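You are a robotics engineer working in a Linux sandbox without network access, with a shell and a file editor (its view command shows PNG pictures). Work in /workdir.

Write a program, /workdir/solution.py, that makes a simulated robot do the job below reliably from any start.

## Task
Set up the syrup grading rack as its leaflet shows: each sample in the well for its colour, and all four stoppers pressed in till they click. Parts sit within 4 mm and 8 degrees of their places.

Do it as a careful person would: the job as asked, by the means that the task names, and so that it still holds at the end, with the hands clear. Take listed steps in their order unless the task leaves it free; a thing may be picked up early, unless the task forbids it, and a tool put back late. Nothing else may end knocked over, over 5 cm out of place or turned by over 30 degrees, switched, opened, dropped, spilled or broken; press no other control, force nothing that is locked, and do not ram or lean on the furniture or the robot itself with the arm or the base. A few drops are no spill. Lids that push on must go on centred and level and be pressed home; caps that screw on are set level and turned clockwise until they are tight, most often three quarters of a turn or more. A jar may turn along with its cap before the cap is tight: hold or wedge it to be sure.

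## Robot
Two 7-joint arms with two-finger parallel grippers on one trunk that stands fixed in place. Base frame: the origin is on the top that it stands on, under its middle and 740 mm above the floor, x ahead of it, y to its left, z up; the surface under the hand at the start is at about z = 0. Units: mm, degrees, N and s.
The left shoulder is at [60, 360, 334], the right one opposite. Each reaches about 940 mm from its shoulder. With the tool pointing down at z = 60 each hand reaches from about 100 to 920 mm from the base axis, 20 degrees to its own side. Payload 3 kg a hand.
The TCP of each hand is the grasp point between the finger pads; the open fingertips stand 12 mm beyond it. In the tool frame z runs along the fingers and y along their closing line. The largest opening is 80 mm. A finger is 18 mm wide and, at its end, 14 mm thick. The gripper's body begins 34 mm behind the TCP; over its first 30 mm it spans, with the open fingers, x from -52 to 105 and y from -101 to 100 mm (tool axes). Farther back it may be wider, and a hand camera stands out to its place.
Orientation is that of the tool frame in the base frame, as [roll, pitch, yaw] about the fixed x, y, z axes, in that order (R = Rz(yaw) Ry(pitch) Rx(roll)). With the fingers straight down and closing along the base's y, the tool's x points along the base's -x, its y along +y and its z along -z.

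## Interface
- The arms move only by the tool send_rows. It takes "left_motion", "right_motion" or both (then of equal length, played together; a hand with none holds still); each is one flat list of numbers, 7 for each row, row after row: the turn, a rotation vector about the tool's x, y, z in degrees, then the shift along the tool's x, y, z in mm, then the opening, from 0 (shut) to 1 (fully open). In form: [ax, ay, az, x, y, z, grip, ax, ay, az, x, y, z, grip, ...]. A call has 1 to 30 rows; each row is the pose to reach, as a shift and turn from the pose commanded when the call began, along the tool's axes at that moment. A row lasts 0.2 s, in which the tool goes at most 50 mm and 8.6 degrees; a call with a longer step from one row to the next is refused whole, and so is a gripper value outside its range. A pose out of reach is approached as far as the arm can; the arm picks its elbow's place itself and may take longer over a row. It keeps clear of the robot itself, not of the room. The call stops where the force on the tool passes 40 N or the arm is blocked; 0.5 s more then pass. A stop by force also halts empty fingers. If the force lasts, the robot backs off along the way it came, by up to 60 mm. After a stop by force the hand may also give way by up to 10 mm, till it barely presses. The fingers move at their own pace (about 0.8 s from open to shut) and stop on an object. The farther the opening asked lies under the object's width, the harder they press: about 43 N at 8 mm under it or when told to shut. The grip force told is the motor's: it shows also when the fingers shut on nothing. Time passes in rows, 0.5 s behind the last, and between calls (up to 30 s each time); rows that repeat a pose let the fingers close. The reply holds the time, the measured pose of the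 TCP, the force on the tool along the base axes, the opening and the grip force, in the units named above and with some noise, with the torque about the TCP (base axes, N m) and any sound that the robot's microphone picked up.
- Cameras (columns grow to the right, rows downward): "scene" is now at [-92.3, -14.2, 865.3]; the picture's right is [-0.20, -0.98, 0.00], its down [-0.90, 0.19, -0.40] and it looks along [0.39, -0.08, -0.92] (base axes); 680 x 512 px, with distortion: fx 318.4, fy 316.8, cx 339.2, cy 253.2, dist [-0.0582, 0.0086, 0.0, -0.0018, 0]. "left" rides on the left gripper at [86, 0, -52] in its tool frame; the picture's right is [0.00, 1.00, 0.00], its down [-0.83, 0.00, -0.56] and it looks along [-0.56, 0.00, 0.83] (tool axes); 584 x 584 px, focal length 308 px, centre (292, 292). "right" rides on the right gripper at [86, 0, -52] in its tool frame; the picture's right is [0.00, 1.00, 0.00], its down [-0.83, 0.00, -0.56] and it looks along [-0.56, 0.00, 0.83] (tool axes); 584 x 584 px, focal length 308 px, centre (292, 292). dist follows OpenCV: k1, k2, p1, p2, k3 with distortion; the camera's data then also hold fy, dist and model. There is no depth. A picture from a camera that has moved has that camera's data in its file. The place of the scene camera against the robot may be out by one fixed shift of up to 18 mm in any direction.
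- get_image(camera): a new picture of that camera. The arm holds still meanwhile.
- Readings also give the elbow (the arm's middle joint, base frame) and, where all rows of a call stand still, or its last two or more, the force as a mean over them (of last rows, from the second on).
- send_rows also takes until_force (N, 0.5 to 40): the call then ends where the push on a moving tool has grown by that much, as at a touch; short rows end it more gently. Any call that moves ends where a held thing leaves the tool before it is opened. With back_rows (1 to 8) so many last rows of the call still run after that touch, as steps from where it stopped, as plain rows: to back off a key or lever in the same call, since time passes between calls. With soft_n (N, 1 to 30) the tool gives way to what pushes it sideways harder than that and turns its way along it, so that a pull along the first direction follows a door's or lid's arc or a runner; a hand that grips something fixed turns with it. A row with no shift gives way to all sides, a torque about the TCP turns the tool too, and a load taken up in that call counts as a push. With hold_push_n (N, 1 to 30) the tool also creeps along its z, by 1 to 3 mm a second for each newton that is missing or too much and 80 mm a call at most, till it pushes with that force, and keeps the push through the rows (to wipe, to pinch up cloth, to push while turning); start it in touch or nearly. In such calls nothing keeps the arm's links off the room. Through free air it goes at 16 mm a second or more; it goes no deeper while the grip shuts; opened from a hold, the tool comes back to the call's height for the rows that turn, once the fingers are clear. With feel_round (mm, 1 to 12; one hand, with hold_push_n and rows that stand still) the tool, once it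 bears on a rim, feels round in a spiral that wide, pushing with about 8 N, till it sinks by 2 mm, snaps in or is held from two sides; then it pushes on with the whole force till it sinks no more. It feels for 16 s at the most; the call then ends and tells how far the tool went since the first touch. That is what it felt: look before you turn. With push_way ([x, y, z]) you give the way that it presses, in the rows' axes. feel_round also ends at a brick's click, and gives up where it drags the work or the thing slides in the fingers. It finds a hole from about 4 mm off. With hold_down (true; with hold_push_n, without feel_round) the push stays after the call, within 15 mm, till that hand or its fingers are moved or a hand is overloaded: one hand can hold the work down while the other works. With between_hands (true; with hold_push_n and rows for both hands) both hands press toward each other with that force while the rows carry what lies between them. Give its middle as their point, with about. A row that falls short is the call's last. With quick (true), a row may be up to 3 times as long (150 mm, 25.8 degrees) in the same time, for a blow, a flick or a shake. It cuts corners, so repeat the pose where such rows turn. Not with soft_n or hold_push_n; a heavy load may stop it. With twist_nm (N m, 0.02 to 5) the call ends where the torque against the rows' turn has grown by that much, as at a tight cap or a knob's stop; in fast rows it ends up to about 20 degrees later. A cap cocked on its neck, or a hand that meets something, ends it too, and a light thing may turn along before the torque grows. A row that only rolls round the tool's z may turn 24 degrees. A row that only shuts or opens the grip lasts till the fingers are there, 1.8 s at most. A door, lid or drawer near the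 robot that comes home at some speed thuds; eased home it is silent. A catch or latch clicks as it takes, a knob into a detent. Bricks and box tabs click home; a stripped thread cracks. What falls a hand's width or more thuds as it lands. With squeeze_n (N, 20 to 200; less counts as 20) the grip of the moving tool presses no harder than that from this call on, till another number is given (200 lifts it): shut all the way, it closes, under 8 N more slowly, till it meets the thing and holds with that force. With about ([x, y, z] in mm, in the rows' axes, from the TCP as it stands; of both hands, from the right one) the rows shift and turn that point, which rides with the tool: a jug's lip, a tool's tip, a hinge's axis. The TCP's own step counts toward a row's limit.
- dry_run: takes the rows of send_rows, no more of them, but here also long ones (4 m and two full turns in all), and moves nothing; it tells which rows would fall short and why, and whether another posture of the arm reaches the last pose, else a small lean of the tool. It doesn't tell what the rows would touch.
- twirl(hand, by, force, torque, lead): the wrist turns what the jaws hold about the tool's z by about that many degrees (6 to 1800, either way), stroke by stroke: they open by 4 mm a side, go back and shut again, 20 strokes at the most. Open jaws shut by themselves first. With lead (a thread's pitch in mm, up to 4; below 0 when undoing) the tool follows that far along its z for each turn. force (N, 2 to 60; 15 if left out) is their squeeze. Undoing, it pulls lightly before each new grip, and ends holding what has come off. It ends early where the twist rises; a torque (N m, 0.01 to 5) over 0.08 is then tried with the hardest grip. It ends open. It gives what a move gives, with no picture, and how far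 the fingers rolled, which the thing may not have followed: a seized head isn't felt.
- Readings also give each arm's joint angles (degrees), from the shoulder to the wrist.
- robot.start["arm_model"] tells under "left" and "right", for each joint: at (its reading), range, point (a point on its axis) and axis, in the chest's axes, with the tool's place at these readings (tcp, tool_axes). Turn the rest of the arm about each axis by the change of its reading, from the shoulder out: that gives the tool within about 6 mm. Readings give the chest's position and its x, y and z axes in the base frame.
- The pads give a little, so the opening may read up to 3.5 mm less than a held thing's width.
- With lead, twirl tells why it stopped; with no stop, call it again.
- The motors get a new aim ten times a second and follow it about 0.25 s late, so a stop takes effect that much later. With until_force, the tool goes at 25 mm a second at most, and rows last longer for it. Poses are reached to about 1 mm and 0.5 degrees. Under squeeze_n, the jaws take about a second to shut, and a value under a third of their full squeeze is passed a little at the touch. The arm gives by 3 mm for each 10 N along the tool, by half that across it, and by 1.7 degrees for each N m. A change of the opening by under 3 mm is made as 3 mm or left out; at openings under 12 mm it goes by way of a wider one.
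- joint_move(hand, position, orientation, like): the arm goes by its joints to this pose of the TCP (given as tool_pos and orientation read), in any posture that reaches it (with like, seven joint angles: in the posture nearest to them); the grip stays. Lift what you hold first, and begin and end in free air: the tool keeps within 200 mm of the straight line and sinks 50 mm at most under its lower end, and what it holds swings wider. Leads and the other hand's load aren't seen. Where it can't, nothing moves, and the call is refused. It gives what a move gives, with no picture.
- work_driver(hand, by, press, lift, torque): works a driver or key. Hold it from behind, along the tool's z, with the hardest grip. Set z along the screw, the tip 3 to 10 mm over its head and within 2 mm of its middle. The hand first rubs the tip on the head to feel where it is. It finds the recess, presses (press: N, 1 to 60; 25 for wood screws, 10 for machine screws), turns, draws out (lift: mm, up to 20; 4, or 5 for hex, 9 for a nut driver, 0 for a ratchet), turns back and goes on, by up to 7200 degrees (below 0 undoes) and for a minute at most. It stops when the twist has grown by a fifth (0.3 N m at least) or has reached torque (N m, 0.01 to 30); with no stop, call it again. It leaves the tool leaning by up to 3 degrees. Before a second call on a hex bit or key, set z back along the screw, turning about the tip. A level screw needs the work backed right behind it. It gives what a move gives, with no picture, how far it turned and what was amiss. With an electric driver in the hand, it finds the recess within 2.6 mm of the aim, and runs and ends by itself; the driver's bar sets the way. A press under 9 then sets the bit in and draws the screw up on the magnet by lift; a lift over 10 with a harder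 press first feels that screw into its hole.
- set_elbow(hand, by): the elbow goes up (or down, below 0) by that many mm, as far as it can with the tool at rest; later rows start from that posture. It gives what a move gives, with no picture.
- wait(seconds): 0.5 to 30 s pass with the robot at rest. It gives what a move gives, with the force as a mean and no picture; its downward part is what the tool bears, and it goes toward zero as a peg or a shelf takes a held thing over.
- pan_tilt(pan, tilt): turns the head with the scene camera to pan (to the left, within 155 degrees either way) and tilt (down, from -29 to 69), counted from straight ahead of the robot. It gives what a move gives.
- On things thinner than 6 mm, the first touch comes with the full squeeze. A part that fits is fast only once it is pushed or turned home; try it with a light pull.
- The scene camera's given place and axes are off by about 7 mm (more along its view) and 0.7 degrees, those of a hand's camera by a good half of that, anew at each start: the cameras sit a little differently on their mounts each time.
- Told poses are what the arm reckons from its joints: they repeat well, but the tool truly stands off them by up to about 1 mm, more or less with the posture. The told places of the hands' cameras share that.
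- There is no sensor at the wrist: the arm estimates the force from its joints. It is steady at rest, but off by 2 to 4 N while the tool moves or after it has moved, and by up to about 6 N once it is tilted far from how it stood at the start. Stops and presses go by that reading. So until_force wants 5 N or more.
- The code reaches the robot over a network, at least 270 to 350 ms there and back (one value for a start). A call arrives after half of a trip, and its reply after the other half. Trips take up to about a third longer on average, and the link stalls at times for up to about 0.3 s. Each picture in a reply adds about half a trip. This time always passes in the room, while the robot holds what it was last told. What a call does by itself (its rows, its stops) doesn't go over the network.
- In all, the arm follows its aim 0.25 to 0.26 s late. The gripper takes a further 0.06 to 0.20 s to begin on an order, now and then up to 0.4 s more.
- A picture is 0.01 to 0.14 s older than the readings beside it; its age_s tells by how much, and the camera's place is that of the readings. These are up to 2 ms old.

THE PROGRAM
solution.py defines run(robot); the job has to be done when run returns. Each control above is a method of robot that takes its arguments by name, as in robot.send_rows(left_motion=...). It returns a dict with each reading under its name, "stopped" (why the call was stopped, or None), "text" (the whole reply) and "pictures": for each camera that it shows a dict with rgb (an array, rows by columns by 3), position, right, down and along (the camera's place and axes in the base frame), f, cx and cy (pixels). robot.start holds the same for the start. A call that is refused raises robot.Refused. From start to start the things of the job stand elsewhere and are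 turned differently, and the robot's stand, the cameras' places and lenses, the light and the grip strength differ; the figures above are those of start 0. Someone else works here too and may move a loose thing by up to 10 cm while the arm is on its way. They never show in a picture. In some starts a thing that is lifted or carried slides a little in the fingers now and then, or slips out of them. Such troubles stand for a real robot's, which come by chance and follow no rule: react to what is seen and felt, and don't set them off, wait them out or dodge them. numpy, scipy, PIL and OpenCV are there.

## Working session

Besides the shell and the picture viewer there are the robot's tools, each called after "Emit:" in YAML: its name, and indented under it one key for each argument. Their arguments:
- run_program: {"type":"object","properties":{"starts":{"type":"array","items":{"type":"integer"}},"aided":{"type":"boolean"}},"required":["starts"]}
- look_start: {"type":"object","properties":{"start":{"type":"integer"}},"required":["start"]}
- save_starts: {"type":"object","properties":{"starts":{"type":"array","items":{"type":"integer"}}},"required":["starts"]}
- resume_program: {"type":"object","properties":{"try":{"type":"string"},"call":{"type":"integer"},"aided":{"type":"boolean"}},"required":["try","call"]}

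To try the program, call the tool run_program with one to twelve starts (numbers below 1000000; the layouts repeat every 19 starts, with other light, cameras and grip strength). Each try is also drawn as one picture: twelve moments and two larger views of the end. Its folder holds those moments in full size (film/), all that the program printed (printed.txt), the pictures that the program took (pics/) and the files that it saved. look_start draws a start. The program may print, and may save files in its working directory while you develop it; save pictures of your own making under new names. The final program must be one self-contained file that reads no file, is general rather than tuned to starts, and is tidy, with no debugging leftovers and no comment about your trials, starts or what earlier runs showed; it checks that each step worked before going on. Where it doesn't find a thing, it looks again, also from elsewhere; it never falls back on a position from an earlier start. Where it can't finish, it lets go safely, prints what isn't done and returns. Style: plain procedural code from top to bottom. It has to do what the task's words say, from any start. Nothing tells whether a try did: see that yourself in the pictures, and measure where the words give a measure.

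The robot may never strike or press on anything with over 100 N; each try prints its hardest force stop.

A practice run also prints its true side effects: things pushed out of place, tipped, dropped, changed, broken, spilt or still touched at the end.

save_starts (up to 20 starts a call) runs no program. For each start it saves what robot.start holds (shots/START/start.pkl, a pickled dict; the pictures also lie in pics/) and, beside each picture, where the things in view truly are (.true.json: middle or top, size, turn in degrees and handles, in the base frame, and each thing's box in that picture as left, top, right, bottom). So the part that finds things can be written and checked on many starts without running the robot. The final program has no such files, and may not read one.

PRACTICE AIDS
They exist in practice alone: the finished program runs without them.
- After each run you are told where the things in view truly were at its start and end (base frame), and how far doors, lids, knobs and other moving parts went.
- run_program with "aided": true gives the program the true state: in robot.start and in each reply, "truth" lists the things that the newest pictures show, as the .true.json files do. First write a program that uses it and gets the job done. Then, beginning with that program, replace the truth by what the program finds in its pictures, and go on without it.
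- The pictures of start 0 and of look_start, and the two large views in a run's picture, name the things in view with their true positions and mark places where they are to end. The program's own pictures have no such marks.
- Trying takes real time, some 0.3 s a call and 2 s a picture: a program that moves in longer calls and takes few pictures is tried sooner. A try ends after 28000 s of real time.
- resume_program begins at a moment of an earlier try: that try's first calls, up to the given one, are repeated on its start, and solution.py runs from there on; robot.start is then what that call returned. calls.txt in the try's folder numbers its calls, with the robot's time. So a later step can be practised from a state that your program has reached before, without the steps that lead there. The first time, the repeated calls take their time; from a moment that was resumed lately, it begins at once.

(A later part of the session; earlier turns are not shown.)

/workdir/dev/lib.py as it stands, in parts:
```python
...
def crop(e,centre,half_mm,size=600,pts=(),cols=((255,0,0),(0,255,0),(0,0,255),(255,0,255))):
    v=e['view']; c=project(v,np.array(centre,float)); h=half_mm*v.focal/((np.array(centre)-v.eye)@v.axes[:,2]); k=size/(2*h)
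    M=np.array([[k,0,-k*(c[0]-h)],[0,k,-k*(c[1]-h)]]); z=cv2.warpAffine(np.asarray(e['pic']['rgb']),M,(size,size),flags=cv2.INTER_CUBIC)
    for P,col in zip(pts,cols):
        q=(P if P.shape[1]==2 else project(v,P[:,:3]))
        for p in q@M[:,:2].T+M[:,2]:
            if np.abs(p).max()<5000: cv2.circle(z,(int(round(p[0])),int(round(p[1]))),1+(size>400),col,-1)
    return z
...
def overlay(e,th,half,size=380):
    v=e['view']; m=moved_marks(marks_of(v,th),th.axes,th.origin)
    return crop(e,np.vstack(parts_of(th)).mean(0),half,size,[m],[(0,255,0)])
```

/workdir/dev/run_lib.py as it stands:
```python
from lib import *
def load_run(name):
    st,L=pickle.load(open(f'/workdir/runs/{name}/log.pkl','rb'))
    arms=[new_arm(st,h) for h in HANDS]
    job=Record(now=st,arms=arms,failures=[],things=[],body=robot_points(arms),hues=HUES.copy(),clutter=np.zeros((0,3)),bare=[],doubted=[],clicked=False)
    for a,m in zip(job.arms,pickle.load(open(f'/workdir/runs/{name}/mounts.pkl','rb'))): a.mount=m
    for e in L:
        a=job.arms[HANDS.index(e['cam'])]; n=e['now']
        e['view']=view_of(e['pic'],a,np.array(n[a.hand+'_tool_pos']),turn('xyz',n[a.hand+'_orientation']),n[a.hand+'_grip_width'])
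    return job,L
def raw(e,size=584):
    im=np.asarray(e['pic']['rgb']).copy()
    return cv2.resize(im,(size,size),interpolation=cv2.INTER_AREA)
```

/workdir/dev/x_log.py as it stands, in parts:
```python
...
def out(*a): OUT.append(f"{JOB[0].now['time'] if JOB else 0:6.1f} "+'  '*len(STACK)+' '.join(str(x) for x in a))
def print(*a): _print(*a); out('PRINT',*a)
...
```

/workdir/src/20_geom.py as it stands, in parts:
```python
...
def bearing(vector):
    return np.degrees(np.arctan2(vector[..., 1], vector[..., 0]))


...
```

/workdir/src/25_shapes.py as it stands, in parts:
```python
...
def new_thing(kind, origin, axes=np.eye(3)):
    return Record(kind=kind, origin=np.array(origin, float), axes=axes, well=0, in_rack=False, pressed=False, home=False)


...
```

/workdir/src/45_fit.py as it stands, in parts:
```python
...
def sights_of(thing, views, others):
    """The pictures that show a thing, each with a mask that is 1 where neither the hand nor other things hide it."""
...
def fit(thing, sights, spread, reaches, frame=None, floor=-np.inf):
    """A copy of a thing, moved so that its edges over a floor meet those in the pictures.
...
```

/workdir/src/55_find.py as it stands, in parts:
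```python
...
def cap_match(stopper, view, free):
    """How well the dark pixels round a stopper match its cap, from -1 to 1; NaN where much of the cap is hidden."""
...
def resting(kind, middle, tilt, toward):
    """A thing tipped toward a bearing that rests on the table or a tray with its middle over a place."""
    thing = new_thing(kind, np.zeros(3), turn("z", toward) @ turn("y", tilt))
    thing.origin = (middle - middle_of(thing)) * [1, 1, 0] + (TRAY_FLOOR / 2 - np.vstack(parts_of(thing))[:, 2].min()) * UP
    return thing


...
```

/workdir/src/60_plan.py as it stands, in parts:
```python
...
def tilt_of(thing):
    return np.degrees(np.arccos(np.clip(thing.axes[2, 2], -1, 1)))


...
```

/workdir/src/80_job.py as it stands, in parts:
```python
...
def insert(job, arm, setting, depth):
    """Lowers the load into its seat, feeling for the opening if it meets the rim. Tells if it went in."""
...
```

Emit:
run_program:
  starts: [38,43,51,52,54,45]
  aided: true

```text
start 38: the program ran to its end; ended at 992 s after 442 calls; force stops 0; side effects: none; picture: runs/017_start38/film.png
truly, at the start (base frame, mm): grading rack middle [356.0, -76.0, 20.0], turned -85.0 degrees; golden syrup sample middle [389.0, 161.0, 43.0], turned -129.0 degrees; amber syrup sample middle [117.0, 190.0, 37.0], turned -129.0 degrees; dark syrup sample middle [342.0, 262.0, 43.0], turned -13.0 degrees; very dark syrup sample middle [283.0, 163.0, 43.0], turned -95.0 degrees; hydrometer middle [349.0, -365.0, 72.0], turned -93.0 degrees; backing plate middle [414.0, -369.0, 51.0], turned -93.0 degrees; stopper middle [231.0, -210.0, 12.0], turned -139.0 degrees; stopper middle [199.0, -292.0, 12.0], turned 153.0 degrees; stopper middle [296.0, -416.0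, 18.0], turned 41.0 degrees; syrup grading leaflet middle [590.0, -174.0, 133.0], turned -89.0 degrees; stopper tray middle [346.0, -365.0, 15.0], turned -93.0 degrees; sample tray middle [331.0, 187.0, 6.0], turned -86.0 degrees
truly, at the end (base frame, mm): grading rack middle [356.0, -76.0, 20.0], turned -85.0 degrees; golden syrup sample middle [335.0, 27.0, 53.0], turned -85.0 degrees; amber syrup sample middle [339.0, -28.0, 53.0], turned -175.0 degrees; dark syrup sample middle [345.0, -81.0, 53.0], turned 5.0 degrees; very dark syrup sample middle [350.0, -136.0, 53.0], turned -85.0 degrees; hydrometer middle [354.0, -188.0, 82.0], turned -95.0 degrees; backing plate middle [380.0, -51.0, 61.0], turned -85.0 degrees; stopper middle [339.0, -28.0, 91.0], turned -139.0 degrees; stopper middle [350.0, -136.0, 91.0], turned 86.0 degrees; stopper middle [345.0, -81.0, 91.0], turned 79.0 degrees; stopper middle [335.0, 27.0, 91.0], turned 28.0 degrees; sample tray middle [331.0, 187.0, 6.0], turned -86.0 degrees; green t-shirt middle [409.0, 412.0, 32.0], its own corners (two of the hem, then the upper outer ends) [[405.0, 491.0, 1.0], [413.0, 419.0, 1.0], [311.0, 363.0, 1.0], [486.0, 467.0, 1.0]], the middle of its top edge [387.0, 328.0, 5.0], 21% lying open; syrup grading leaflet middle [590.0, -174.0, 133.0], turned -89.0 degrees
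the stopper of the dark sample: the fingers didn't get hold of the stopper
the rack is set up

start 43: the program ran to its end; ended at 651 s after 343 calls; force stops 0; side effects: none; picture: runs/017_start43/film.png
truly, at the start (base frame, mm): grading rack middle [314.0, -5.0, 20.0], turned 179.0 degrees; golden syrup sample middle [401.0, 254.0, 43.0], turned 131.0 degrees; amber syrup sample middle [260.0, 354.0, 43.0], turned 68.0 degrees; dark syrup sample middle [389.0, 316.0, 43.0], turned -153.0 degrees; very dark syrup sample middle [303.0, 266.0, 43.0], turned -121.0 degrees; hydrometer middle [331.0, -253.0, 72.0], turned -87.0 degrees; backing plate middle [394.0, -249.0, 51.0], turned -87.0 degrees; stopper middle [317.0, -168.0, 18.0], turned -20.0 degrees; stopper middle [202.0, -237.0, 10.0], turned 151.0 degrees; stopper middle [172.0, -286.0, 12.0], turned 112.0 degrees; stopper middle [241.0, -271.0, 18.0], turned -38.0 degrees; syrup grading leaflet middle [583.0, -4.0, 133.0], turned -91.0 degrees; sample tray middle [330.0, 295.0, 6.0], turned -90.0 degrees; green t-shirt middle [409.0, 512.0, 32.0], its own corners (two of the hem, then the upper outer ends) [[405.0, 591.0, 1.0], [413.0, 519.0, 1.0], [311.0, 463.0, 1.0], [486.0, 567.0, 1.0]], the middle of its top edge [387.0, 428.0, 5.0], 21% lying open
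truly, at the end (base frame, mm): grading rack middle [314.0, -5.0, 20.0], turned 179.0 degrees; golden syrup sample middle [420.0, 5.0, 53.0], turned 89.0 degrees; amber syrup sample middle [364.0, 6.0, 53.0], turned 89.0 degrees; dark syrup sample middle [309.0, 8.0, 53.0], turned -91.0 degrees; very dark syrup sample middle [254.0, 9.0, 53.0], turned -91.0 degrees; hydrometer middle [202.0, 9.0, 82.0], turned -80.0 degrees; backing plate middle [335.0, -33.0, 61.0], turned -1.0 degrees; stopper middle [420.0, 5.0, 91.0], turned -17.0 degrees; stopper middle [254.0, 9.0, 91.0], turned -125.0 degrees; stopper middle [309.0, 8.0, 91.0], turned 122.0 degrees; stopper middle [364.0, 6.0, 91.0], turned -37.0 degrees; stopper tray middle [338.0, -223.0, 15.0], turned -89.0 degrees; syrup grading leaflet middle [583.0, -4.0, 133.0], turned -91.0 degrees
the stopper of the dark sample: the fingers didn't get hold of the stopper
the rack is set up

start 51: the program ran to its end; ended at 1308 s after 676 calls; force stops 0; side effects: none; picture: runs/017_start51/film.png
truly, at the start (base frame, mm): grading rack middle [307.0, 142.0, 20.0], turned -9.0 degrees; golden syrup sample middle [376.0, 361.0, 43.0], turned 127.0 degrees; amber syrup sample middle [264.0, 410.0, 43.0], turned -90.0 degrees; dark syrup sample middle [318.0, 411.0, 43.0], turned 23.0 degrees; very dark syrup sample middle [269.0, 296.0, 43.0], turned 60.0 degrees; hydrometer middle [333.0, -150.0, 72.0], turned -90.0 degrees; backing plate middle [396.0, -150.0, 51.0], turned -90.0 degrees; stopper middle [239.0, -13.0, 12.0], turned 155.0 degrees; stopper middle [188.0, -267.0, 12.0], turned 101.0 degrees; stopper middle [250.0, -126.0, 18.0], turned 39.0 degrees; stopper middle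 [209.0, -187.0, 11.0], turned 92.0 degrees; syrup grading leaflet middle [575.0, 140.0, 133.0], turned -88.0 degrees; sample tray middle [314.0, 371.0, 6.0], turned -83.0 degrees; stopper tray middle [330.0, -150.0, 15.0], turned -90.0 degrees
truly, at the end (base frame, mm): grading rack middle [307.0, 142.0, 20.0], turned -9.0 degrees; golden syrup sample middle [202.0, 146.0, 53.0], turned 171.0 degrees; amber syrup sample middle [257.0, 139.0, 53.0], turned -99.0 degrees; dark syrup sample middle [310.0, 130.0, 53.0], turned 81.0 degrees; very dark syrup sample middle [365.0, 122.0, 53.0], turned 81.0 degrees; hydrometer middle [416.0, 115.0, 82.0], turned -87.0 degrees; backing plate middle [288.0, 173.0, 61.0], turned -9.0 degrees; stopper middle [257.0, 139.0, 91.0], turned 166.0 degrees; stopper middle [310.0, 130.0, 91.0], turned 86.0 degrees; stopper middle [202.0, 146.0, 91.0], turned 26.0 degrees; stopper middle [367.0, 124.0, 101.0], turned -179.0 degrees; syrup grading leaflet middle [575.0, 140.0, 133.0], turned -88.0 degrees; sample tray middle [315.0, 371.0, 6.0], turned -83.0 degrees; stopper tray middle [330.0, -150.0, 15.0], turned -90.0 degrees
the stopper of the very dark sample: the stopper isn't home
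the stopper of the very dark sample: the stopper isn't home
the stopper of the very dark sample: the stopper isn't home
the stopper of the very dark sample: the stopper isn't home
the stopper of the very dark sample: the stopper isn't home
the stopper of the very dark sample: the stopper isn't home
the stopper of the very dark sample: the stopper isn't home
the backing plate: the plate isn't home
not done: the stopper of the very dark sample

start 52: the program ran to its end; ended at 1033 s after 520 calls; force stops 0; side effects: none; picture: runs/017_start52/film.png
truly, at the start (base frame, mm): grading rack middle [328.0, -8.0, 20.0], turned -152.0 degrees; golden syrup sample middle [353.0, 236.0, 43.0], turned 152.0 degrees; amber syrup sample middle [273.0, 332.0, 43.0], turned 51.0 degrees; dark syrup sample middle [374.0, 317.0, 43.0], turned 147.0 degrees; very dark syrup sample middle [287.0, 233.0, 43.0], turned -148.0 degrees; hydrometer middle [333.0, -250.0, 72.0], turned -90.0 degrees; backing plate middle [396.0, -250.0, 51.0], turned -90.0 degrees; stopper middle [315.0, -185.0, 18.0], turned -37.0 degrees; stopper middle [190.0, -190.0, 15.0], turned -98.0 degrees; stopper middle [270.0, -276.0, 18.0], turned 180.0 degrees; stopper middle [164.0, -189.0, 12.0], turned 58.0 degrees; syrup grading leaflet middle [588.0, 14.0, 133.0], turned -92.0 degrees; sample tray middle [328.0, 300.0, 6.0], turned -87.0 degrees; stopper tray middle [330.0, -250.0, 15.0], turned -90.0 degrees; green t-shirt middle [410.0, 512.0, 32.0], its own corners (two of the hem, then the upper outer ends) [[405.0, 591.0, 1.0], [413.0, 519.0, 1.0], [311.0, 463.0, 1.0], [486.0, 566.0, 1.0]], the middle of its top edge [387.0, 428.0, 5.0], 21% lying open
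truly, at the end (base frame, mm): grading rack middle [328.0, -8.0, 20.0], turned -152.0 degrees; golden syrup sample middle [417.0, 51.0, 53.0], turned 117.0 degrees; amber syrup sample middle [366.0, 26.0, 53.0], turned 28.0 degrees; dark syrup sample middle [319.0, 0.0, 53.0], turned 118.0 degrees; very dark syrup sample middle [269.0, -24.0, 53.0], turned -152.0 degrees; hydrometer middle [224.0, -48.0, 82.0], turned -93.0 degrees; backing plate middle [360.0, -21.0, 61.0], turned -152.0 degrees; stopper middle [417.0, 51.0, 91.0], turned -36.0 degrees; stopper middle [416.0, -453.0, 12.0], turned -43.0 degrees; stopper middle [366.0, 26.0, 91.0], turned -168.0 degrees; stopper middle [319.0, 0.0, 91.0], turned 52.0 degrees; stopper tray middle [329.0, -250.0, 15.0], turned -90.0 degrees; syrup grading leaflet middle [588.0, 14.0, 133.0], turned -92.0 degrees
not done: the stopper of the very dark sample

start 54: the program ran to its end; ended at 1104 s after 504 calls; force stops 0; side effects: none; picture: runs/017_start54/film.png
truly, at the start (base frame, mm): grading rack middle [319.0, -139.0, 20.0], turned -143.0 degrees; golden syrup sample middle [352.0, 23.0, 43.0], turned 142.0 degrees; amber syrup sample middle [147.0, 142.0, 37.0], turned 105.0 degrees; dark syrup sample middle [406.0, 97.0, 43.0], turned -170.0 degrees; very dark syrup sample middle [260.0, 74.0, 43.0], turned 128.0 degrees; hydrometer middle [339.0, -441.0, 72.0], turned -88.0 degrees; backing plate middle [404.0, -439.0, 51.0], turned -88.0 degrees; stopper middle [471.0, -341.0, 15.0], turned 119.0 degrees; stopper middle [275.0, -417.0, 18.0], turned -178.0 degrees; syrup grading leaflet middle [575.0, -200.0, 133.0], turned -89.0 degrees; stopper tray middle [336.0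, -441.0, 15.0], turned -88.0 degrees; sample tray middle [330.0, 95.0, 6.0], turned -90.0 degrees
truly, at the end (base frame, mm): grading rack middle [319.0, -139.0, 20.0], turned -143.0 degrees; golden syrup sample middle [395.0, -67.0, 53.0], turned 127.0 degrees; amber syrup sample middle [352.0, -99.0, 53.0], turned 127.0 degrees; dark syrup sample middle [307.0, -133.0, 53.0], turned -143.0 degrees; very dark syrup sample middle [264.0, -167.0, 53.0], turned 127.0 degrees; hydrometer middle [222.0, -198.0, 82.0], turned -94.0 degrees; backing plate middle [352.0, -148.0, 61.0], turned -143.0 degrees; stopper middle [307.0, -133.0, 91.0], turned -116.0 degrees; stopper middle [395.0, -67.0, 91.0], turned 160.0 degrees; stopper middle [352.0, -99.0, 91.0], turned 22.0 degrees; sample tray middle [330.0, 95.0, 6.0], turned -90.0 degrees; green t-shirt middle [409.0, 312.0, 32.0], its own corners (two of the hem, then the upper outer ends) [[405.0, 391.0, 1.0], [413.0, 319.0, 1.0], [311.0, 263.0, 1.0], [486.0, 367.0, 1.0]], the middle of its top edge [387.0, 228.0, 5.0], 21% lying open
the stopper of the very dark sample: the stopper has turned in the fingers
the stopper of the very dark sample: neither hand gets at the stopper at [ 150. -403.   13.]
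the stopper of the very dark sample: neither hand gets at the stopper at [ 150. -403.   13.]
the stopper of the very dark sample: neither hand gets at the stopper at [ 150. -403.   13.]
the stopper of the very dark sample: neither hand gets at the stopper at [ 150. -403.   13.]
the stopper of the very dark sample: neither hand gets at the stopper at [ 150. -403.   13.]
the stopper of the very dark sample: neither hand gets at the stopper at [ 150. -403.   13.]
not done: the stopper of the very dark sample

start 45: the program ran to its end; ended at 1494 s after 587 calls; force stops 0; side effects: none; picture: runs/017_start45/film.png
truly, at the start (base frame, mm): grading rack middle [309.0, -125.0, 20.0], turned -15.0 degrees; golden syrup sample middle [289.0, 42.0, 43.0], turned 128.0 degrees; amber syrup sample middle [186.0, 111.0, 37.0], turned 3.0 degrees; dark syrup sample middle [396.0, 152.0, 43.0], turned 93.0 degrees; very dark syrup sample middle [372.0, 95.0, 43.0], turned -112.0 degrees; hydrometer middle [335.0, -469.0, 72.0], turned -89.0 degrees; backing plate middle [398.0, -468.0, 51.0], turned -89.0 degrees; stopper middle [333.0, -412.0, 18.0], turned -75.0 degrees; stopper middle [299.0, -467.0, 18.0], turned 29.0 degrees; syrup grading leaflet middle [592.0, -212.0, 133.0], turned -88.0 degrees; sample tray middle [355.0, 86.0, 6.0], turned -89.0 degrees; stopper tray middle [332.0, -469.0, 15.0], turned -89.0 degrees; green t-shirt middle [409.0, 312.0, 32.0], its own corners (two of the hem, then the upper outer ends) [[405.0, 391.0, 1.0], [413.0, 319.0, 1.0], [311.0, 263.0, 1.0], [486.0, 367.0, 1.0]], the middle of its top edge [387.0, 228.0, 5.0], 21% lying open
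truly, at the end (base frame, mm): grading rack middle [309.0, -125.0, 20.0], turned -15.0 degrees; golden syrup sample middle [205.0, -110.0, 53.0], turned 165.0 degrees; amber syrup sample middle [258.0, -123.0, 53.0], turned -14.0 degrees; dark syrup sample middle [312.0, -137.0, 53.0], turned 165.0 degrees; very dark syrup sample middle [364.0, -153.0, 53.0], turned -105.0 degrees; hydrometer middle [413.0, -165.0, 82.0], turned -91.0 degrees; backing plate middle [293.0, -91.0, 61.0], turned -15.0 degrees; stopper middle [205.0, -110.0, 91.0], turned -82.0 degrees; stopper middle [364.0, -153.0, 91.0], turned 69.0 degrees; stopper middle [245.0, -514.0, 18.0], turned -24.0 degrees; sample tray middle [355.0, 86.0, 6.0], turned -89.0 degrees; green t-shirt middle [409.0, 312.0, 32.0], its own corners (two of the hem, then the upper outer ends) [[405.0, 391.0, 1.0], [413.0, 319.0, 1.0], [311.0, 263.0, 1.0], [486.0, 367.0, 1.0]], the middle of its top edge [387.0, 228.0, 5.0], 21% lying open
the stopper of the amber sample: the left arm can't swing to [ 295. -462.  320.]: it found no way there; nothing moved
the stopper of the amber sample: the left arm can't swing to [ 295. -462.  320.]: it found no way there; nothing moved
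the stopper of the amber sample: the left arm can't swing to [ 294. -464.  270.]: it found no way there; nothing moved
the stopper of the amber sample: the left arm can't swing to [ 294. -464.  270.]: it found no way there; nothing moved
the stopper of the amber sample: the left arm can't swing to [ 295. -464.  270.]: it found no way there; nothing moved
the stopper of the amber sample: the left arm can't swing to [ 295. -462.  320.]: it found no way there; nothing moved
the stopper of the amber sample: the left arm can't swing to [ 295. -464.  270.]: it found no way there; nothing moved
the stopper of the dark sample: the left arm can't swing to [ 295. -464.  270.]: it found no way there; nothing moved
the stopper of the dark sample: the left arm can't swing to [ 294. -464.  270.]: it found no way there; nothing moved
the stopper of the dark sample: the left arm can't swing to [ 294. -464.  270.]: it found no way there; nothing moved
the stopper of the dark sample: the left arm can't swing to [ 295. -462.  320.]: it found no way there; nothing moved
the stopper of the dark sample: the left arm can't swing to [ 295. -464.  270.]: it found no way there; nothing moved
the stopper of the dark sample: the left arm can't swing to [ 294. -464.  270.]: it found no way there; nothing moved
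the stopper of the dark sample: the left arm can't swing to [ 295. -462.  320.]: it found no way there; nothing moved
not done: the stopper of the amber sample, the stopper of the dark sample
```

```bash
cd /workdir && cat > dev/tr.sh <<'EOF'
#!/bin/bash
# usage: tr.sh run from to [width]   compact trace between sim times
awk -v a=$2 -v b=$3 '/^ *[0-9]+\.[0-9] /{t=$1+0} t>=a && t<=b' /workdir/runs/$1/out.txt | grep -v 'check_seat True.* H \|bare \[\|tray0\|leaf0\|   rack0\|fit_rack\|setting_near\|PRINT' | sed 's/stopped in row [0-9]* ([a-z]* hand)//; s/  */ /g; s/\[ /[/g; s/\. /  /g;s/  */ /g' | awk '/look [0-9]+$/{printf "#%s ", $3; next} {print}' | cut -c1-${4:-210}
EOF
chmod +x dev/tr.sh; grep -n 'SETBACK\|DRY' runs/017_start51/out.txt | cut -c1-150 | head -12; dev/tr.sh 017_start51 380 660 | head -70
```

```text
47: 137.7   DRY 27 right hand would fall short: row 2, 3, 4, 5, 6, 7, 8, 9, 10 (row 2: the arm would meet the other arm; short by 58.0 mm and 0.0 degr
137: 436.6     DRY 12 left hand would fall short: row 8, 9, 10, 11, 12 (row 8: the arm would meet the other arm; short by 32.0 mm and 0.0 degrees; no 
157: 497.7   SETBACK in put_in_rack the stopper isn't home
200: 586.0   SETBACK in put_in_rack the stopper isn't home
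243: 677.5   SETBACK in put_in_rack the stopper isn't home
286: 776.8   SETBACK in put_in_rack the stopper isn't home
329: 875.3   SETBACK in put_in_rack the stopper isn't home
372: 970.5   SETBACK in put_in_rack the stopper isn't home
415:1067.7   SETBACK in put_in_rack the stopper isn't home
470:1197.5   SETBACK in put_in_rack the plate isn't home
#38 #39  387.7 relocate stop2 [186.3 -267.4 16.6] t0 s0.78 err[-1.7 -0.4 -0.4] t0 stoppe
 387.7 prepare left fine in_rack c24 g[187.1 -266.9 24.1 -145 -6 ] o41.0 a0 s[312 131.3 102.9 -158.6 -6 ]
 397.4 take [186.6 -266.8 58.7 -144.9 -5.8] F[-0.2, 0.8, -2.2] M[-0.07, 0.07, -0.13] w21.6 
#40  402.6 look_at_load stop2 [313.9 131 127.2] t0 s0.78 err[-0.1 0 0.2] t0 stoppe
 408.2 lower [311.3 130 104.3 -159.2 -5.8] F[-0.3, 0.2, 2.2] M[0.01, 0.04, -0.03] w21.6 : F
 411.2 lower [311.7 130.1 101.8 -159.1 -5.8] F[-0.9, 0.6, 2.7] M[0.0, -0.09, 0.07] w21.9 heard: snap : F
#41  414.0 plan_for stop3 [204.9 -186.6 11.6] t91 s0.59 err[0.9 1 0.7] t90 stoppe left coarse on_table c50 g[204.9 -186.6 15.1 -173.9 0 ] o41.0 a0 s[374.3 -403.8 23.3 -60 -24 ]
#42 #43  428.2 relocate stop3 [202.8 -186.5 11.7] t0 s0.59 err[-6.2 0.5 -4.3] t90 stoppe
 428.2 plan_for stop3 [202.8 -186.5 11.7] t0 s0.59 err[-6.2 0.5 -4.3] t90 stoppe left coarse in_rack c20 g[202.8 -186.5 18.2 -180 0 ] o41.0 a0 s[362.5 122.3 102 -188.8 -0 ]
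 436.6 DRY 12 left hand would fall short: row 8, 9, 10, 11, 12 (row 8: the arm would meet the other arm; short by 32.0 mm and 0.0 degrees; no clear posture reaches the last pose from here; it does with the tool
#44 #45  443.9 relocate stop3 [203.2 -186.5 11.1] t84 s0.59 err[-10.8 0.4 -0.5] t90 stoppe
 443.9 plan_for stop3 [203.2 -186.5 11.1] t84 s0.59 err[-10.8 0.4 -0.5] t90 stoppe left coarse in_rack c58 g[206.5 -186.5 18.1 -179 -28 ] o41.0 a0 s[361.5 115.7 99.5 -98.8 56.1]
#46 #47  457.2 relocate stop3 [204.1 -186.6 12.2] t84 s0.59 err[-9.9 0.3 0.7] t90 stoppe
 457.2 prepare left fine in_rack c59 g[208.2 -186.5 18.7 -178.8 -27 ] o41.0 a0 s[361.6 116.3 100.3 -98.8 56.9]
 466.2 take [208.5 -186.3 53.5 -178.7 -26.9] F[1.6, 0.9, -1.4] M[-0.1, 0.37, -0.05] w21.6 
#48  473.5 look_at_load stop3 [362.6 122 128.3] t0 s0.59 err[-0.5 -1 -9.7] t174 stoppe
 479.0 lower [361.7 116.4 101.3 -98.6 56.9] F[-1.7, 0.0, -0.7] M[0.38, -0.05, 0.17] w21.6 : F
 481.5 lower [362 115.3 100.1 -98.5 57 ] F[-0.8, -0.5, -0.3] M[0.32, -0.07, 0.18] w21.6 : F
 492.8 lower [362 122.3 124.5 -53.7 0.1] F[-0.1, 0.7, 1.9] M[0.0, -0.02, 0.05] w0.0 : F
 496.2 lower [362.9 121.7 124.4 -53.6 -0.2] F[-1.6, 0.3, 3.3] M[-0.13, -0.05, 0.09] w0.0 : F
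#49  497.7 check_seat True stop3 [363.5 121.7 95.5] t1 s0.59 R err[0.6 -1.4 -10.5] t180 stoppe
 497.7 SETBACK in put_in_rack the stopper isn't home
#50 #51 #52 #53 #54 #55 #56 #57  529.8 check_seat True stop3 [363.3 122.2 95.5] t3 s0.59 R err[0.4 -1 -10.5] t180 stoppe
 529.8 take_stock True
 stop3 [363.3 122.2 95.5] t3 s0.59 R err[0.4 -1 -10.5] t180 stoppe
 plat0 [398.5 -149.3 8.1] t2 s0.72 err[0.6 0.7 2 ] t2 backin
 hydr0 [332.4 -149.1 6.7] t0 s0.48 err[-0.2 1 0.2] t0 hydrom
 529.8 plan_for stop3 [363.3 122.2 95.5] t3 s0.59 R err[0.4 -1 -10.5] t180 stoppe right coarse in_rack c20 g[363.3 122.2 102 0 0 ] o41.0 a0 s[364.2 122 102 -8.8 0.2]
#58 #59  544.9 relocate stop3 [362.9 123.4 95.5] t5 s0.59 R err[0.1 0.7 -10.5] t180 stoppe
 544.9 prepare right fine in_rack c21 g[362.9 123.4 102 -10 0 ] o41.0 a0 s[364.4 122 102 -8.8 2.2]
 554.7 take [362.8 123.4 137.5 -10 -0.2] F[-1.6, 1.3, -2.9] M[-0.09, -0.04, -0.24] w21.9 
#60  555.9 look_at_load stop3 [364 122 129.2] t4 s0.59 err[0.1 0.3 -10.8] t178 stoppe
 561.7 lower [364.8 123.8 102.1 -8.1 2.5] F[-0.1, 1.0, 0.1] M[-0.09, 0.1, 0.05] w21.9 : F
 565.0 lower [365.3 124.2 101.6 -8 2.2] F[-0.1, 1.3, 2.6] M[0.03, 0.07, -0.05] w21.9 : F
 580.6 lower [364.5 123.7 124.5 172 0.1] F[-0.8, 0.7, 0.3] M[0.02, 0.06, 0.0] w0.0 : F
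 584.6 lower [364.5 124.5 124.5 172 0.5] F[-0.6, 0.6, 0.7] M[0.01, -0.04, 0.01] w0.0 : F
#61  586.0 check_seat True stop3 [364.5 124.3 95.5] t2 s0.59 R err[-0.3 1.4 -10.5] t180 stoppe
 586.0 SETBACK in put_in_rack the stopper isn't home
#62 #63 #64 #65 #66 #67 #68 #69  622.5 check_seat True stop3 [365.1 122.4 95.5] t4 s0.59 R err[0.2 -1 -10.5] t180 stoppe
 622.5 take_stock True
 stop3 [365.1 122.4 95.5] t4 s0.59 R err[0.2 -1 -10.5] t180 stoppe
 plat0 [398.4 -149.2 8 ] t2 s0.70 err[0.6 0.8 2 ] t2 backin
 hydr0 [332.4 -149.2 6.9] t0 s0.50 err[-0.2 1 0.4] t0 hydrom
 622.5 plan_for stop3 [365.1 122.4 95.5] t4 s0.59 R err[0.2 -1 -10.5] t180 stoppe right coarse in_rack c20 g[365.1 122.4 102 195 0 ] o41.0 a0 s[365 122 102 201.2 0.5]
#70 #71  642.9 relocate stop3 [365.2 123.7 95.5] t4 s0.59 R err[0.2 1.1 -10.5] t180 stoppe
 642.9 prepare right fine in_rack c21 g[365.2 123.7 102 185 0 ] o41.0 a0 s[365.1 122 102 171.2 -0.1]
 652.3 take [365 123.8 137.2 185 0.1] F[-0.9, 1.2, -1.5] M[-0.06, -0.01, -0.15] w21.9 
#72  654.2 look_at_load stop3 [365.6 121.7 128.8] t4 s0.59 err[-0.3 1.1 -10.2] t179 stoppe
 660.0 lower [365.7 124.6 102.5 171.4 0 ] F[-1.0, 0.4, -0.9] M[-0.12, -0.05, 0.02] w21.9 : F
```

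```bash
cd /workdir && cat > /tmp/a.py <<'EOF'
import sys; sys.path.insert(0,'/workdir/dev')
from run_lib import *
job,L=load_run('017_start51')
ims=[crop(L[i],[207,-187,11],30,300) for i in (42,43,44,45,46,47)]+[crop(L[48],[363,122,128],30,300),crop(L[49],[363,122,97],30,300)]
ims+=[crop(L[i],[207,-187,11],30,300) for i in (0,3,6,7)]
cv2.imwrite('/tmp/s.png',np.vstack([np.hstack(ims[i:i+4]) for i in (0,4,8)])[...,::-1])
print([t for t in L[43]['truth'] if t['name']=='stopper'])
EOF
python3 /tmp/a.py
```

```text
[{'name': 'stopper', 'centre': [257.0, 139.0, 91.0], 'size': [23.0, 23.0, 23.0], 'yaw': 166.0, 'tilt': 0, 'foot_top_z': [79.0, 102.0]}, {'name': 'stopper', 'centre': [310.0, 130.0, 91.0], 'size': [23.0, 23.0, 23.0], 'yaw': 86.0, 'tilt': 0, 'foot_top_z': [79.0, 102.0]}, {'name': 'stopper', 'centre': [202.0, 146.0, 91.0], 'size': [23.0, 23.0, 23.0], 'yaw': 26.0, 'tilt': 0, 'foot_top_z': [79.0, 102.0]}, {'name': 'stopper', 'centre': [209.0, -187.0, 11.0], 'size': [23.0, 23.0, 23.0], 'yaw': 92.0, 'tilt': 90, 'foot_top_z': [-2.0, 25.0]}]
```

View /tmp/s.png

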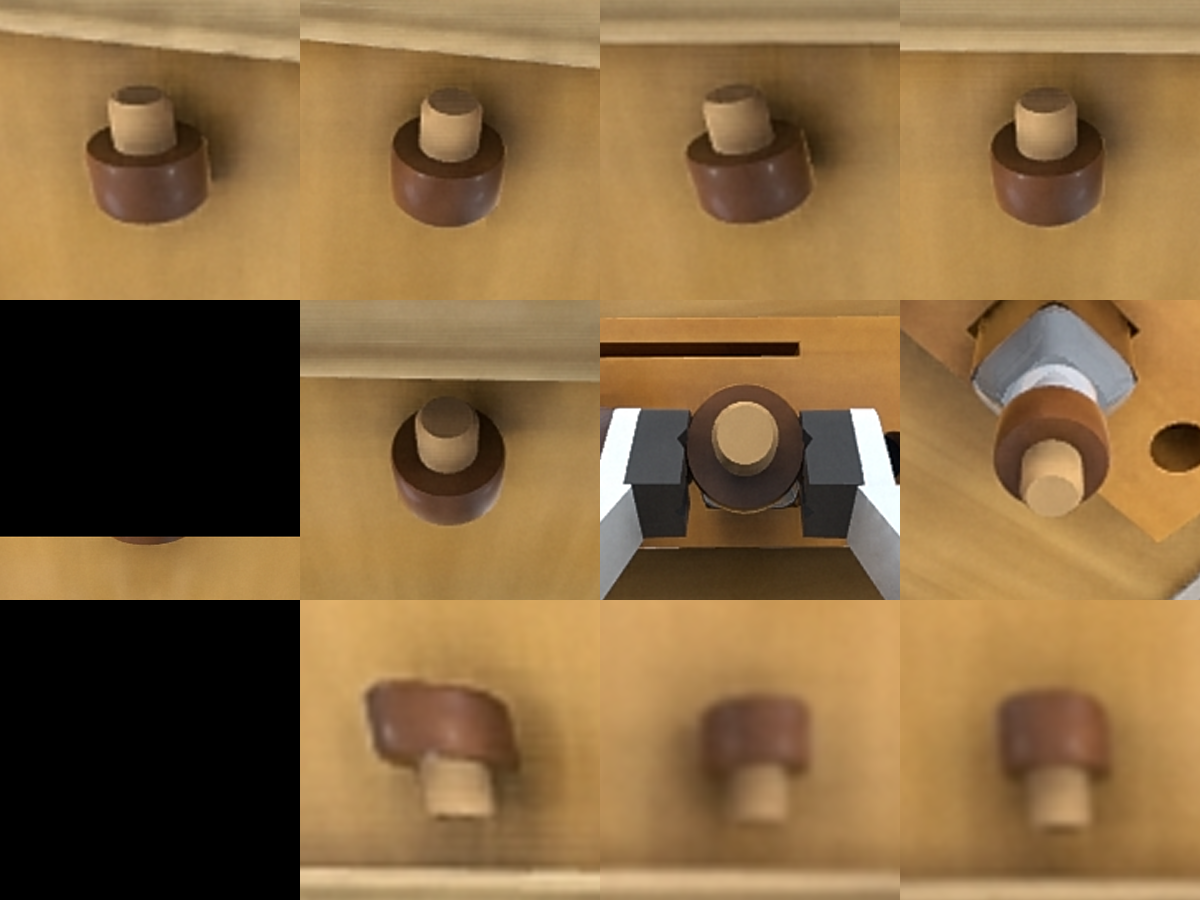

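```bash
cd /workdir && cat > /tmp/a.py <<'EOF'
import sys; sys.path.insert(0,'/workdir/dev')
from run_lib import *
job,L=load_run('017_start51')
near=np.array([204.9,-186.6,11.6]); views=[L[i]['view'] for i in (42,43)]
sights=sights_of(new_thing('stopper',near),views,[])
R=[]
for tilt, toward in [(0, 0), (180, 0), (90,180),*product((60, 95, 140), range(0, 360, 40))]:
    guess, turns = resting("stopper", near, tilt, toward), 12 if tilt % 180 else 0.01
    guess.origin[:2] = near[:2]
    f = fit(guess, sights, [4, 4, 4, turns, turns, 0.01], (3, 2, 1.2))
    m = np.array([cap_match(f, *sight) for sight in sights])
    R.append((f.score+np.nanmean(m),tilt,toward,f,m))
R.sort(key=lambda r:-r[0])
show=R[:4]+[r for r in R if r[1]==90]
for s,t,w,f,m in R[:8]+show[-1:]: print(t,w,round(f.score,2),(m*100).round(),f.origin,round(tilt_of(f)),round(bearing(f.axes[:,2])))
cv2.imwrite('/tmp/s.png',np.vstack([np.hstack([overlay(L[i],r[3],24,240) for r in show]) for i in (42,43)])[...,::-1])
EOF
python3 /tmp/a.py
```

```text
90 180 0.77 [58. 62.] [ 202.5 -186.7   11.5] 90 -179
95 0 0.55 [54. 52.] [ 203.4 -186.7   11.3] 92 -1
60 160 0.5 [54. 60.] [ 201.9 -186.5   11.3] 81 174
0 0 0.52 [51. 52.] [ 202.7 -186.5   11.7] 0 171
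60 280 0.53 [49. 52.] [ 204.7 -187.1   13.9] 57 -76
95 200 0.45 [57. 58.] [ 202.5 -186.7   11.3] 97 -163
60 320 0.48 [52. 52.] [ 203.4 -186.7   12.2] 50 -41
60 40 0.47 [51. 52.] [ 204.3 -186.6   13. ] 52 44
90 180 0.77 [58. 62.] [ 202.5 -186.7   11.5] 90 -179
```

View /tmp/s.png

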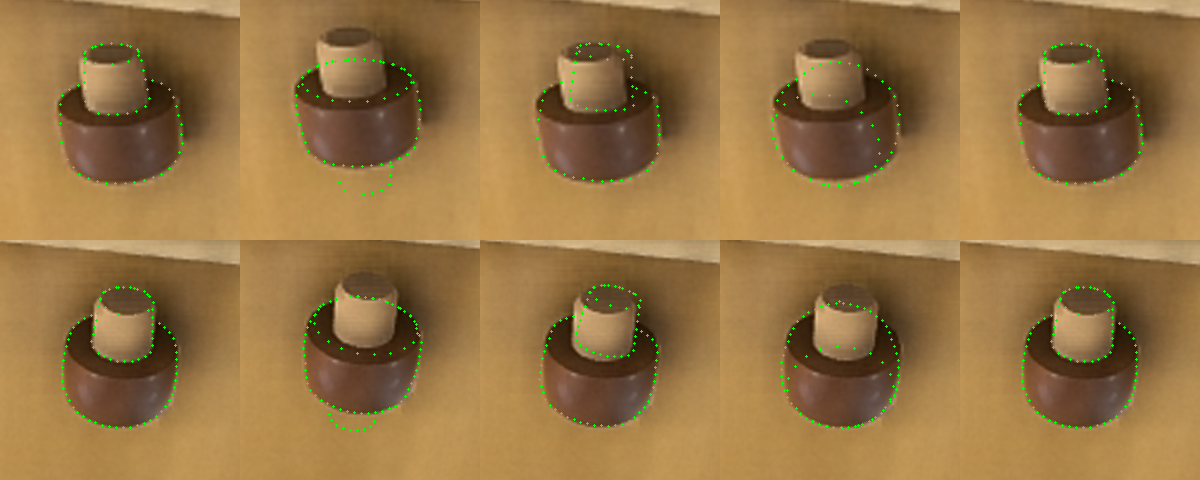

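```bash
cd /workdir && grep -n 'plan_for stop\|relocate stop\|SETBACK\|DRY\|take ' runs/017_start52/out.txt | sed 's/  */ /g' | cut -c1-200 | tail -n 34; echo; grep -n 'plan_for stop\|relocate stop\|SETBACK\|DRY\|take \|look_at_load stop' runs/017_start54/out.txt | sed 's/  */ /g' | cut -c1-230 | tail -n 28 | head -23
```

```text
64: 185.0 take [374.6 315.5 87.2 57.3 -0. ] F[1.1, 1.8, -0.3] M[-0.14, 0.2, -0.1] w29.9 
77: 226.9 take [287.2 233.8 86.8 212.4 -0. ] F[-0.4, -0.7, -0.8] M[0.1, 0.08, -0.07] w29.9 
85: 242.8 plan_for stop0 [ 315.2 -184.7 22.5] t0 s0.76 err[ 0.2 0.3 -0.5] t0 stoppe left coarse in_rack c25 g[ 314. -184. 30.7 -30. -12. ] o41.0 a0 s[416.2 53.3 103.7 -32.3 -12. ]
88: 263.4 relocate stop0 [ 314.8 -185.4 22.7] t0 s0.76 err[-0.2 -0.4 -0.3] t0 stoppe
90: 273.0 take [ 313.3 -184.8 64.2 -34.9 -6.1] F[-0.8, -0.4, -0.9] M[0.08, 0.05, -0.07] w21.6 
99: 289.4 plan_for stop1 [ 270.6 -275.9 22.8] t0 s0.79 err[ 0.6 0.1 -0.2] t0 stoppe left coarse in_rack c24 g[ 270.6 -275.9 29.3 -135. 0. ] o41.0 a0 s[ 365.8 25.5 102. -122.5 0. ]
102: 306.7 relocate stop1 [ 269.5 -275.2 22.8] t0 s0.79 err[-0.5 0.8 -0.2] t0 stoppe
104: 315.9 take [ 269.1 -274.7 64.6 -134.6 0.1] F[-1.3, -1.0, -1.0] M[0.07, -0.05, -0.04] w21.8 
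113: 331.5 plan_for stop2 [ 164.4 -188.4 16.2] t0 s0.58 err[ 0.4 0.6 -0.8] t0 stoppe left coarse in_rack c23 g[ 164.4 -188.4 22.7 -180. 0. ] o41.0 a0 s[ 317.7 1.6 102. -182.8 0. ]
116: 347.2 relocate stop2 [ 163.9 -187.4 16.7] t0 s0.58 err[-0.1 1.6 -0.3] t0 stoppe
118: 356.6 take [ 163.9 -187.4 58.7 -175. 0.1] F[-1.0, -0.8, -1.4] M[0.05, -0.07, -0.09] w21.6 
127: 372.7 plan_for stop3 [ 189.2 -189.5 13.2] t147 s0.59 err[1.9 0.2 2.4] t151 stoppe left coarse on_table c72 g[ 189.2 -189.5 18.8 -185.7 0. ] o41.0 a0 s[ 200.3 138. 25.1 -180. -24. ]
130: 387.3 relocate stop3 [ 187.9 -188.6 12.3] t151 s0.59 err[0.3 1.5 1.7] t151 stoppe
132: 396.3 take [ 187.3 -188.8 54.1 -178.3 6.2] F[-0.1, -1.4, -1.6] M[0.14, 0.06, -0.07] w21.6 
158: 444.0 plan_for stop3 [195. 138.4 11.9] t130 s0.74 err[-0.2 0.2 0.1] t126 stoppe right coarse on_table c59 g[192.4 138.6 19.3 176. 22. ] o41.0 a0 s[313.8 141. 26. 240. -24. ]
161: 464.4 relocate stop3 [196.7 137.8 12.6] t47 s0.74 err[-6. -0.2 -5.8] t126 stoppe
163: 473.4 take [194.1 137.8 54.3 179.5 17.9] F[0.5, -1.5, 0.4] M[0.11, 0.21, -0.11] w21.6 
189: 516.9 plan_for stop3 [307.8 136.5 7.5] t180 s0.81 err[-0.2 0.5 0.5] t180 stoppe right coarse on_table c76 g[306.5 138.7 17.7 120. 22. ] o41.0 a0 s[188.8 163.2 28.8 120. -24. ]
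192: 540.1 relocate stop3 [308.7 135.2 8.2] t180 s0.81 err[ 0.7 -0.8 1.2] t180 stoppe
194: 549.0 take [307.4 137.9 52.4 120.2 23.9] F[-0.6, -0.4, 0.3] M[0.0, 0.02, -0.2] w21.6 
220: 593.6 plan_for stop3 [174.6 182.2 6.7] t180 s0.80 err[-0.4 0.2 -0.3] t180 stoppe right coarse on_table c78 g[174.2 180.8 16.7 255. 12. ] o41.0 a0 s[275.4 139.1 27.8 240. -24. ]
223: 618.0 relocate stop3 [175.3 182.5 6.5] t180 s0.80 err[ 0.3 0.5 -0.5] t180 stoppe
225: 627.2 take [174.1 180. 52.1 245. 18. ] F[1.6, -1.5, -0.2] M[0.1, 0.15, 0.01] w21.6 
251: 675.7 plan_for stop3 [268.3 122. 7.6] t180 s0.80 err[0.3 0. 0.6] t180 stoppe right coarse on_table c77 g[267.6 124.6 17.7 105. 22. ] o41.0 a0 s[ 425.7 -466.7 28.4 120. -24. ]
254: 698.8 relocate stop3 [269. 120.9 8.3] t180 s0.80 err[ 1. -1.1 1.3] t180 stoppe
256: 708.3 take [267.4 125.1 53.2 119.9 27.2] F[-0.4, -3.2, -0.6] M[0.15, 0.06, -0.08] w21.3 
282: 755.9 plan_for stop3 [ 413.2 -448. 6.5] t180 s0.79 err[ 1.2 1. -0.5] t180 stoppe right coarse on_table c79 g[ 412.8 -446.6 16.7 105. 12. ] o41.0 a0 s[188.4 184.8 27.9 120. -24. ]
285: 777.8 relocate stop3 [ 412.8 -449.5 7.3] t180 s0.79 err[ 0.8 -0.5 0.3] t180 stoppe
287: 786.4 take [ 412.5 -446.8 51.8 100.1 14.9] F[0.1, 0.4, -1.1] M[-0.17, 0.04, -0.12] w21.6 
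313: 833.6 plan_for stop3 [183.3 198.9 6.9] t180 s0.79 err[ 0.3 0.9 -0.1] t180 stoppe right coarse on_table c77 g[182.6 200.1 16.7 120. 12. ] o41.0 a0 s[ 425.3 -466. 27.8 120. -24. ]
316: 857.0 relocate stop3 [184. 197.9 6.7] t180 s0.79 err[ 1. -0.1 -0.3] t180 stoppe
318: 865.8 take [183. 200. 51.3 120.1 12.1] F[2.2, -0.1, 1.1] M[-0.01, 0.32, -0.16] w21.6 
349: 942.4 take [ 332.6 -249.1 151. -180. 0.1] F[-1.1, -0.4, -0.7] M[0.05, -0.08, -0.13] w7.3 
362: 980.1 take [ 397.1 -249.4 117.4 -90.3 0. ] F[-1.2, -1.3, -0.7] M[0.15, -0.08, -0.12] w4.0 

116: 385.4 relocate stop2 [ 474.3 -340.6 12. ] t139 s0.73 err[0.1 0.5 0.8] t139 stoppe
118: 394.8 take [ 471.3 -318.1 54.4 -0.1 -20. ] F[-0.7, 1.0, 1.0] M[0.06, 0.13, -0.01] w23.8 
144: 450.4 plan_for stop2 [199.4 -25.3 12.8] t91 s0.61 err[-0.4 -1.2 0.9] t90 stoppe left coarse on_table c46 g[ 199.4 -25.3 16.3 -231.2 0. ] o41.0 a0 s[ 294.7 121.8 23.3 -240. -24. ]
147: 473.1 relocate stop2 [198.1 -24.5 11.9] t90 s0.61 err[-1.3 -0. -0.1] t90 stoppe
149: 482.2 take [ 198.7 -24.3 49.9 -225.2 0.1] F[0.8, 0.6, -0.9] M[0.17, 0.16, 0.05] w21.6 
175: 533.2 plan_for stop2 [296.7 121.9 18.7] t54 s0.76 err[ 0.4 -0.8 -0.3] t59 stoppe right coarse in_rack c36 g[295.7 124.3 25.9 114.4 22. ] o41.0 a0 s[ 312.9 -132.6 101.9 187.2 -31.9]
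178: 551.4 relocate stop2 [296.8 123.7 15.8] t60 s0.76 err[ 0.4 0.7 -2.7] t59 stoppe
180: 560.7 take [295.5 127.1 57.8 111.5 21. ] F[-0.2, 0.4, -0.4] M[-0.12, 0.24, -0.14] w22.0 
182: 567.4 look_at_load stop2 [ 313. -132.1 118.1] t7 s0.76 err[ 1.6 0.9 -12.9] t1 stoppe
191: 599.6 plan_for stop3 [ 154.6 -410.8 16.9] t0 s0.68 err[-0.4 -0.8 -0.1] t0 stoppe right fine in_rack c76 g[ 160.6 -415. 26.2 -35. 54. ] o41.0 a0 s[ 268.2 -172.8 104.7 -52.5 54. ]
192: 615.1 DRY 25 right hand would fall short: row 4, 5 (row 4: the arm would meet the robot's body; short by 18.0 mm and 0.0 degrees; another posture of the arm reaches the last pose)
193: 615.1 plan_for stop3 [ 154.6 -410.8 16.9] t0 s0.68 err[-0.4 -0.8 -0.1] t0 stoppe right fine in_rack c96 g[ 158.9 -417. 25.9 -55. 57. ] o41.0 a0 s[ 268.4 -173.1 104.5 -52.5 57. ]
194: 625.9 DRY 25 right hand would fall short: row 3, 4, 5, 6, 7, 8, 9 (row 3: the arm would meet the robot's body; short by 51.0 mm and 0.0 degrees; another posture of the arm reaches the last pose)
195: 625.9 plan_for stop3 [ 154.6 -410.8 16.9] t0 s0.68 err[-0.4 -0.8 -0.1] t0 stoppe right fine in_rack c140 g[ 157.8 -417.6 28.9 -65. 57. ] o32.0 a0 s[ 268.4 -173.1 107.5 -52.5 57. ]
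196: 645.4 DRY 25 right hand would fall short: row 3, 4, 5, 6, 7, 8, 9 (row 3: the arm would meet the robot's body; short by 56.0 mm and 0.0 degrees; another posture of the arm reaches the last pose)
197: 645.4 plan_for stop3 [ 154.6 -410.8 16.9] t0 s0.68 err[-0.4 -0.8 -0.1] t0 stoppe right fine in_rack c146 g[ 161.1 -414.6 28.9 -30. 57. ] o41.0 a0 s[ 268.4 -173.1 107.5 -52.5 57. ]
200: 671.2 relocate stop3 [ 154.3 -410.7 16.5] t0 s0.68 err[-0.7 -0.7 -0.5] t0 stoppe
202: 680.5 take [ 160.2 -414.2 63.8 -29.9 57. ] F[2.6, 1.5, -1.0] M[-0.18, 0.36, 0.09] w21.6 
204: 685.0 look_at_load stop3 [ 263.5 -167.1 125.4] t23 s0.68 err[-0.3 -0.7 -1.2] t24 stoppe
206: 685.0 SETBACK in setting_near the stopper has turned in the fingers
233: 729.7 SETBACK in plan_for neither hand gets at the stopper at [ 150. -403. 13.]
259: 772.6 SETBACK in plan_for neither hand gets at the stopper at [ 150. -403. 13.]
285: 813.8 SETBACK in plan_for neither hand gets at the stopper at [ 150. -403. 13.]
```

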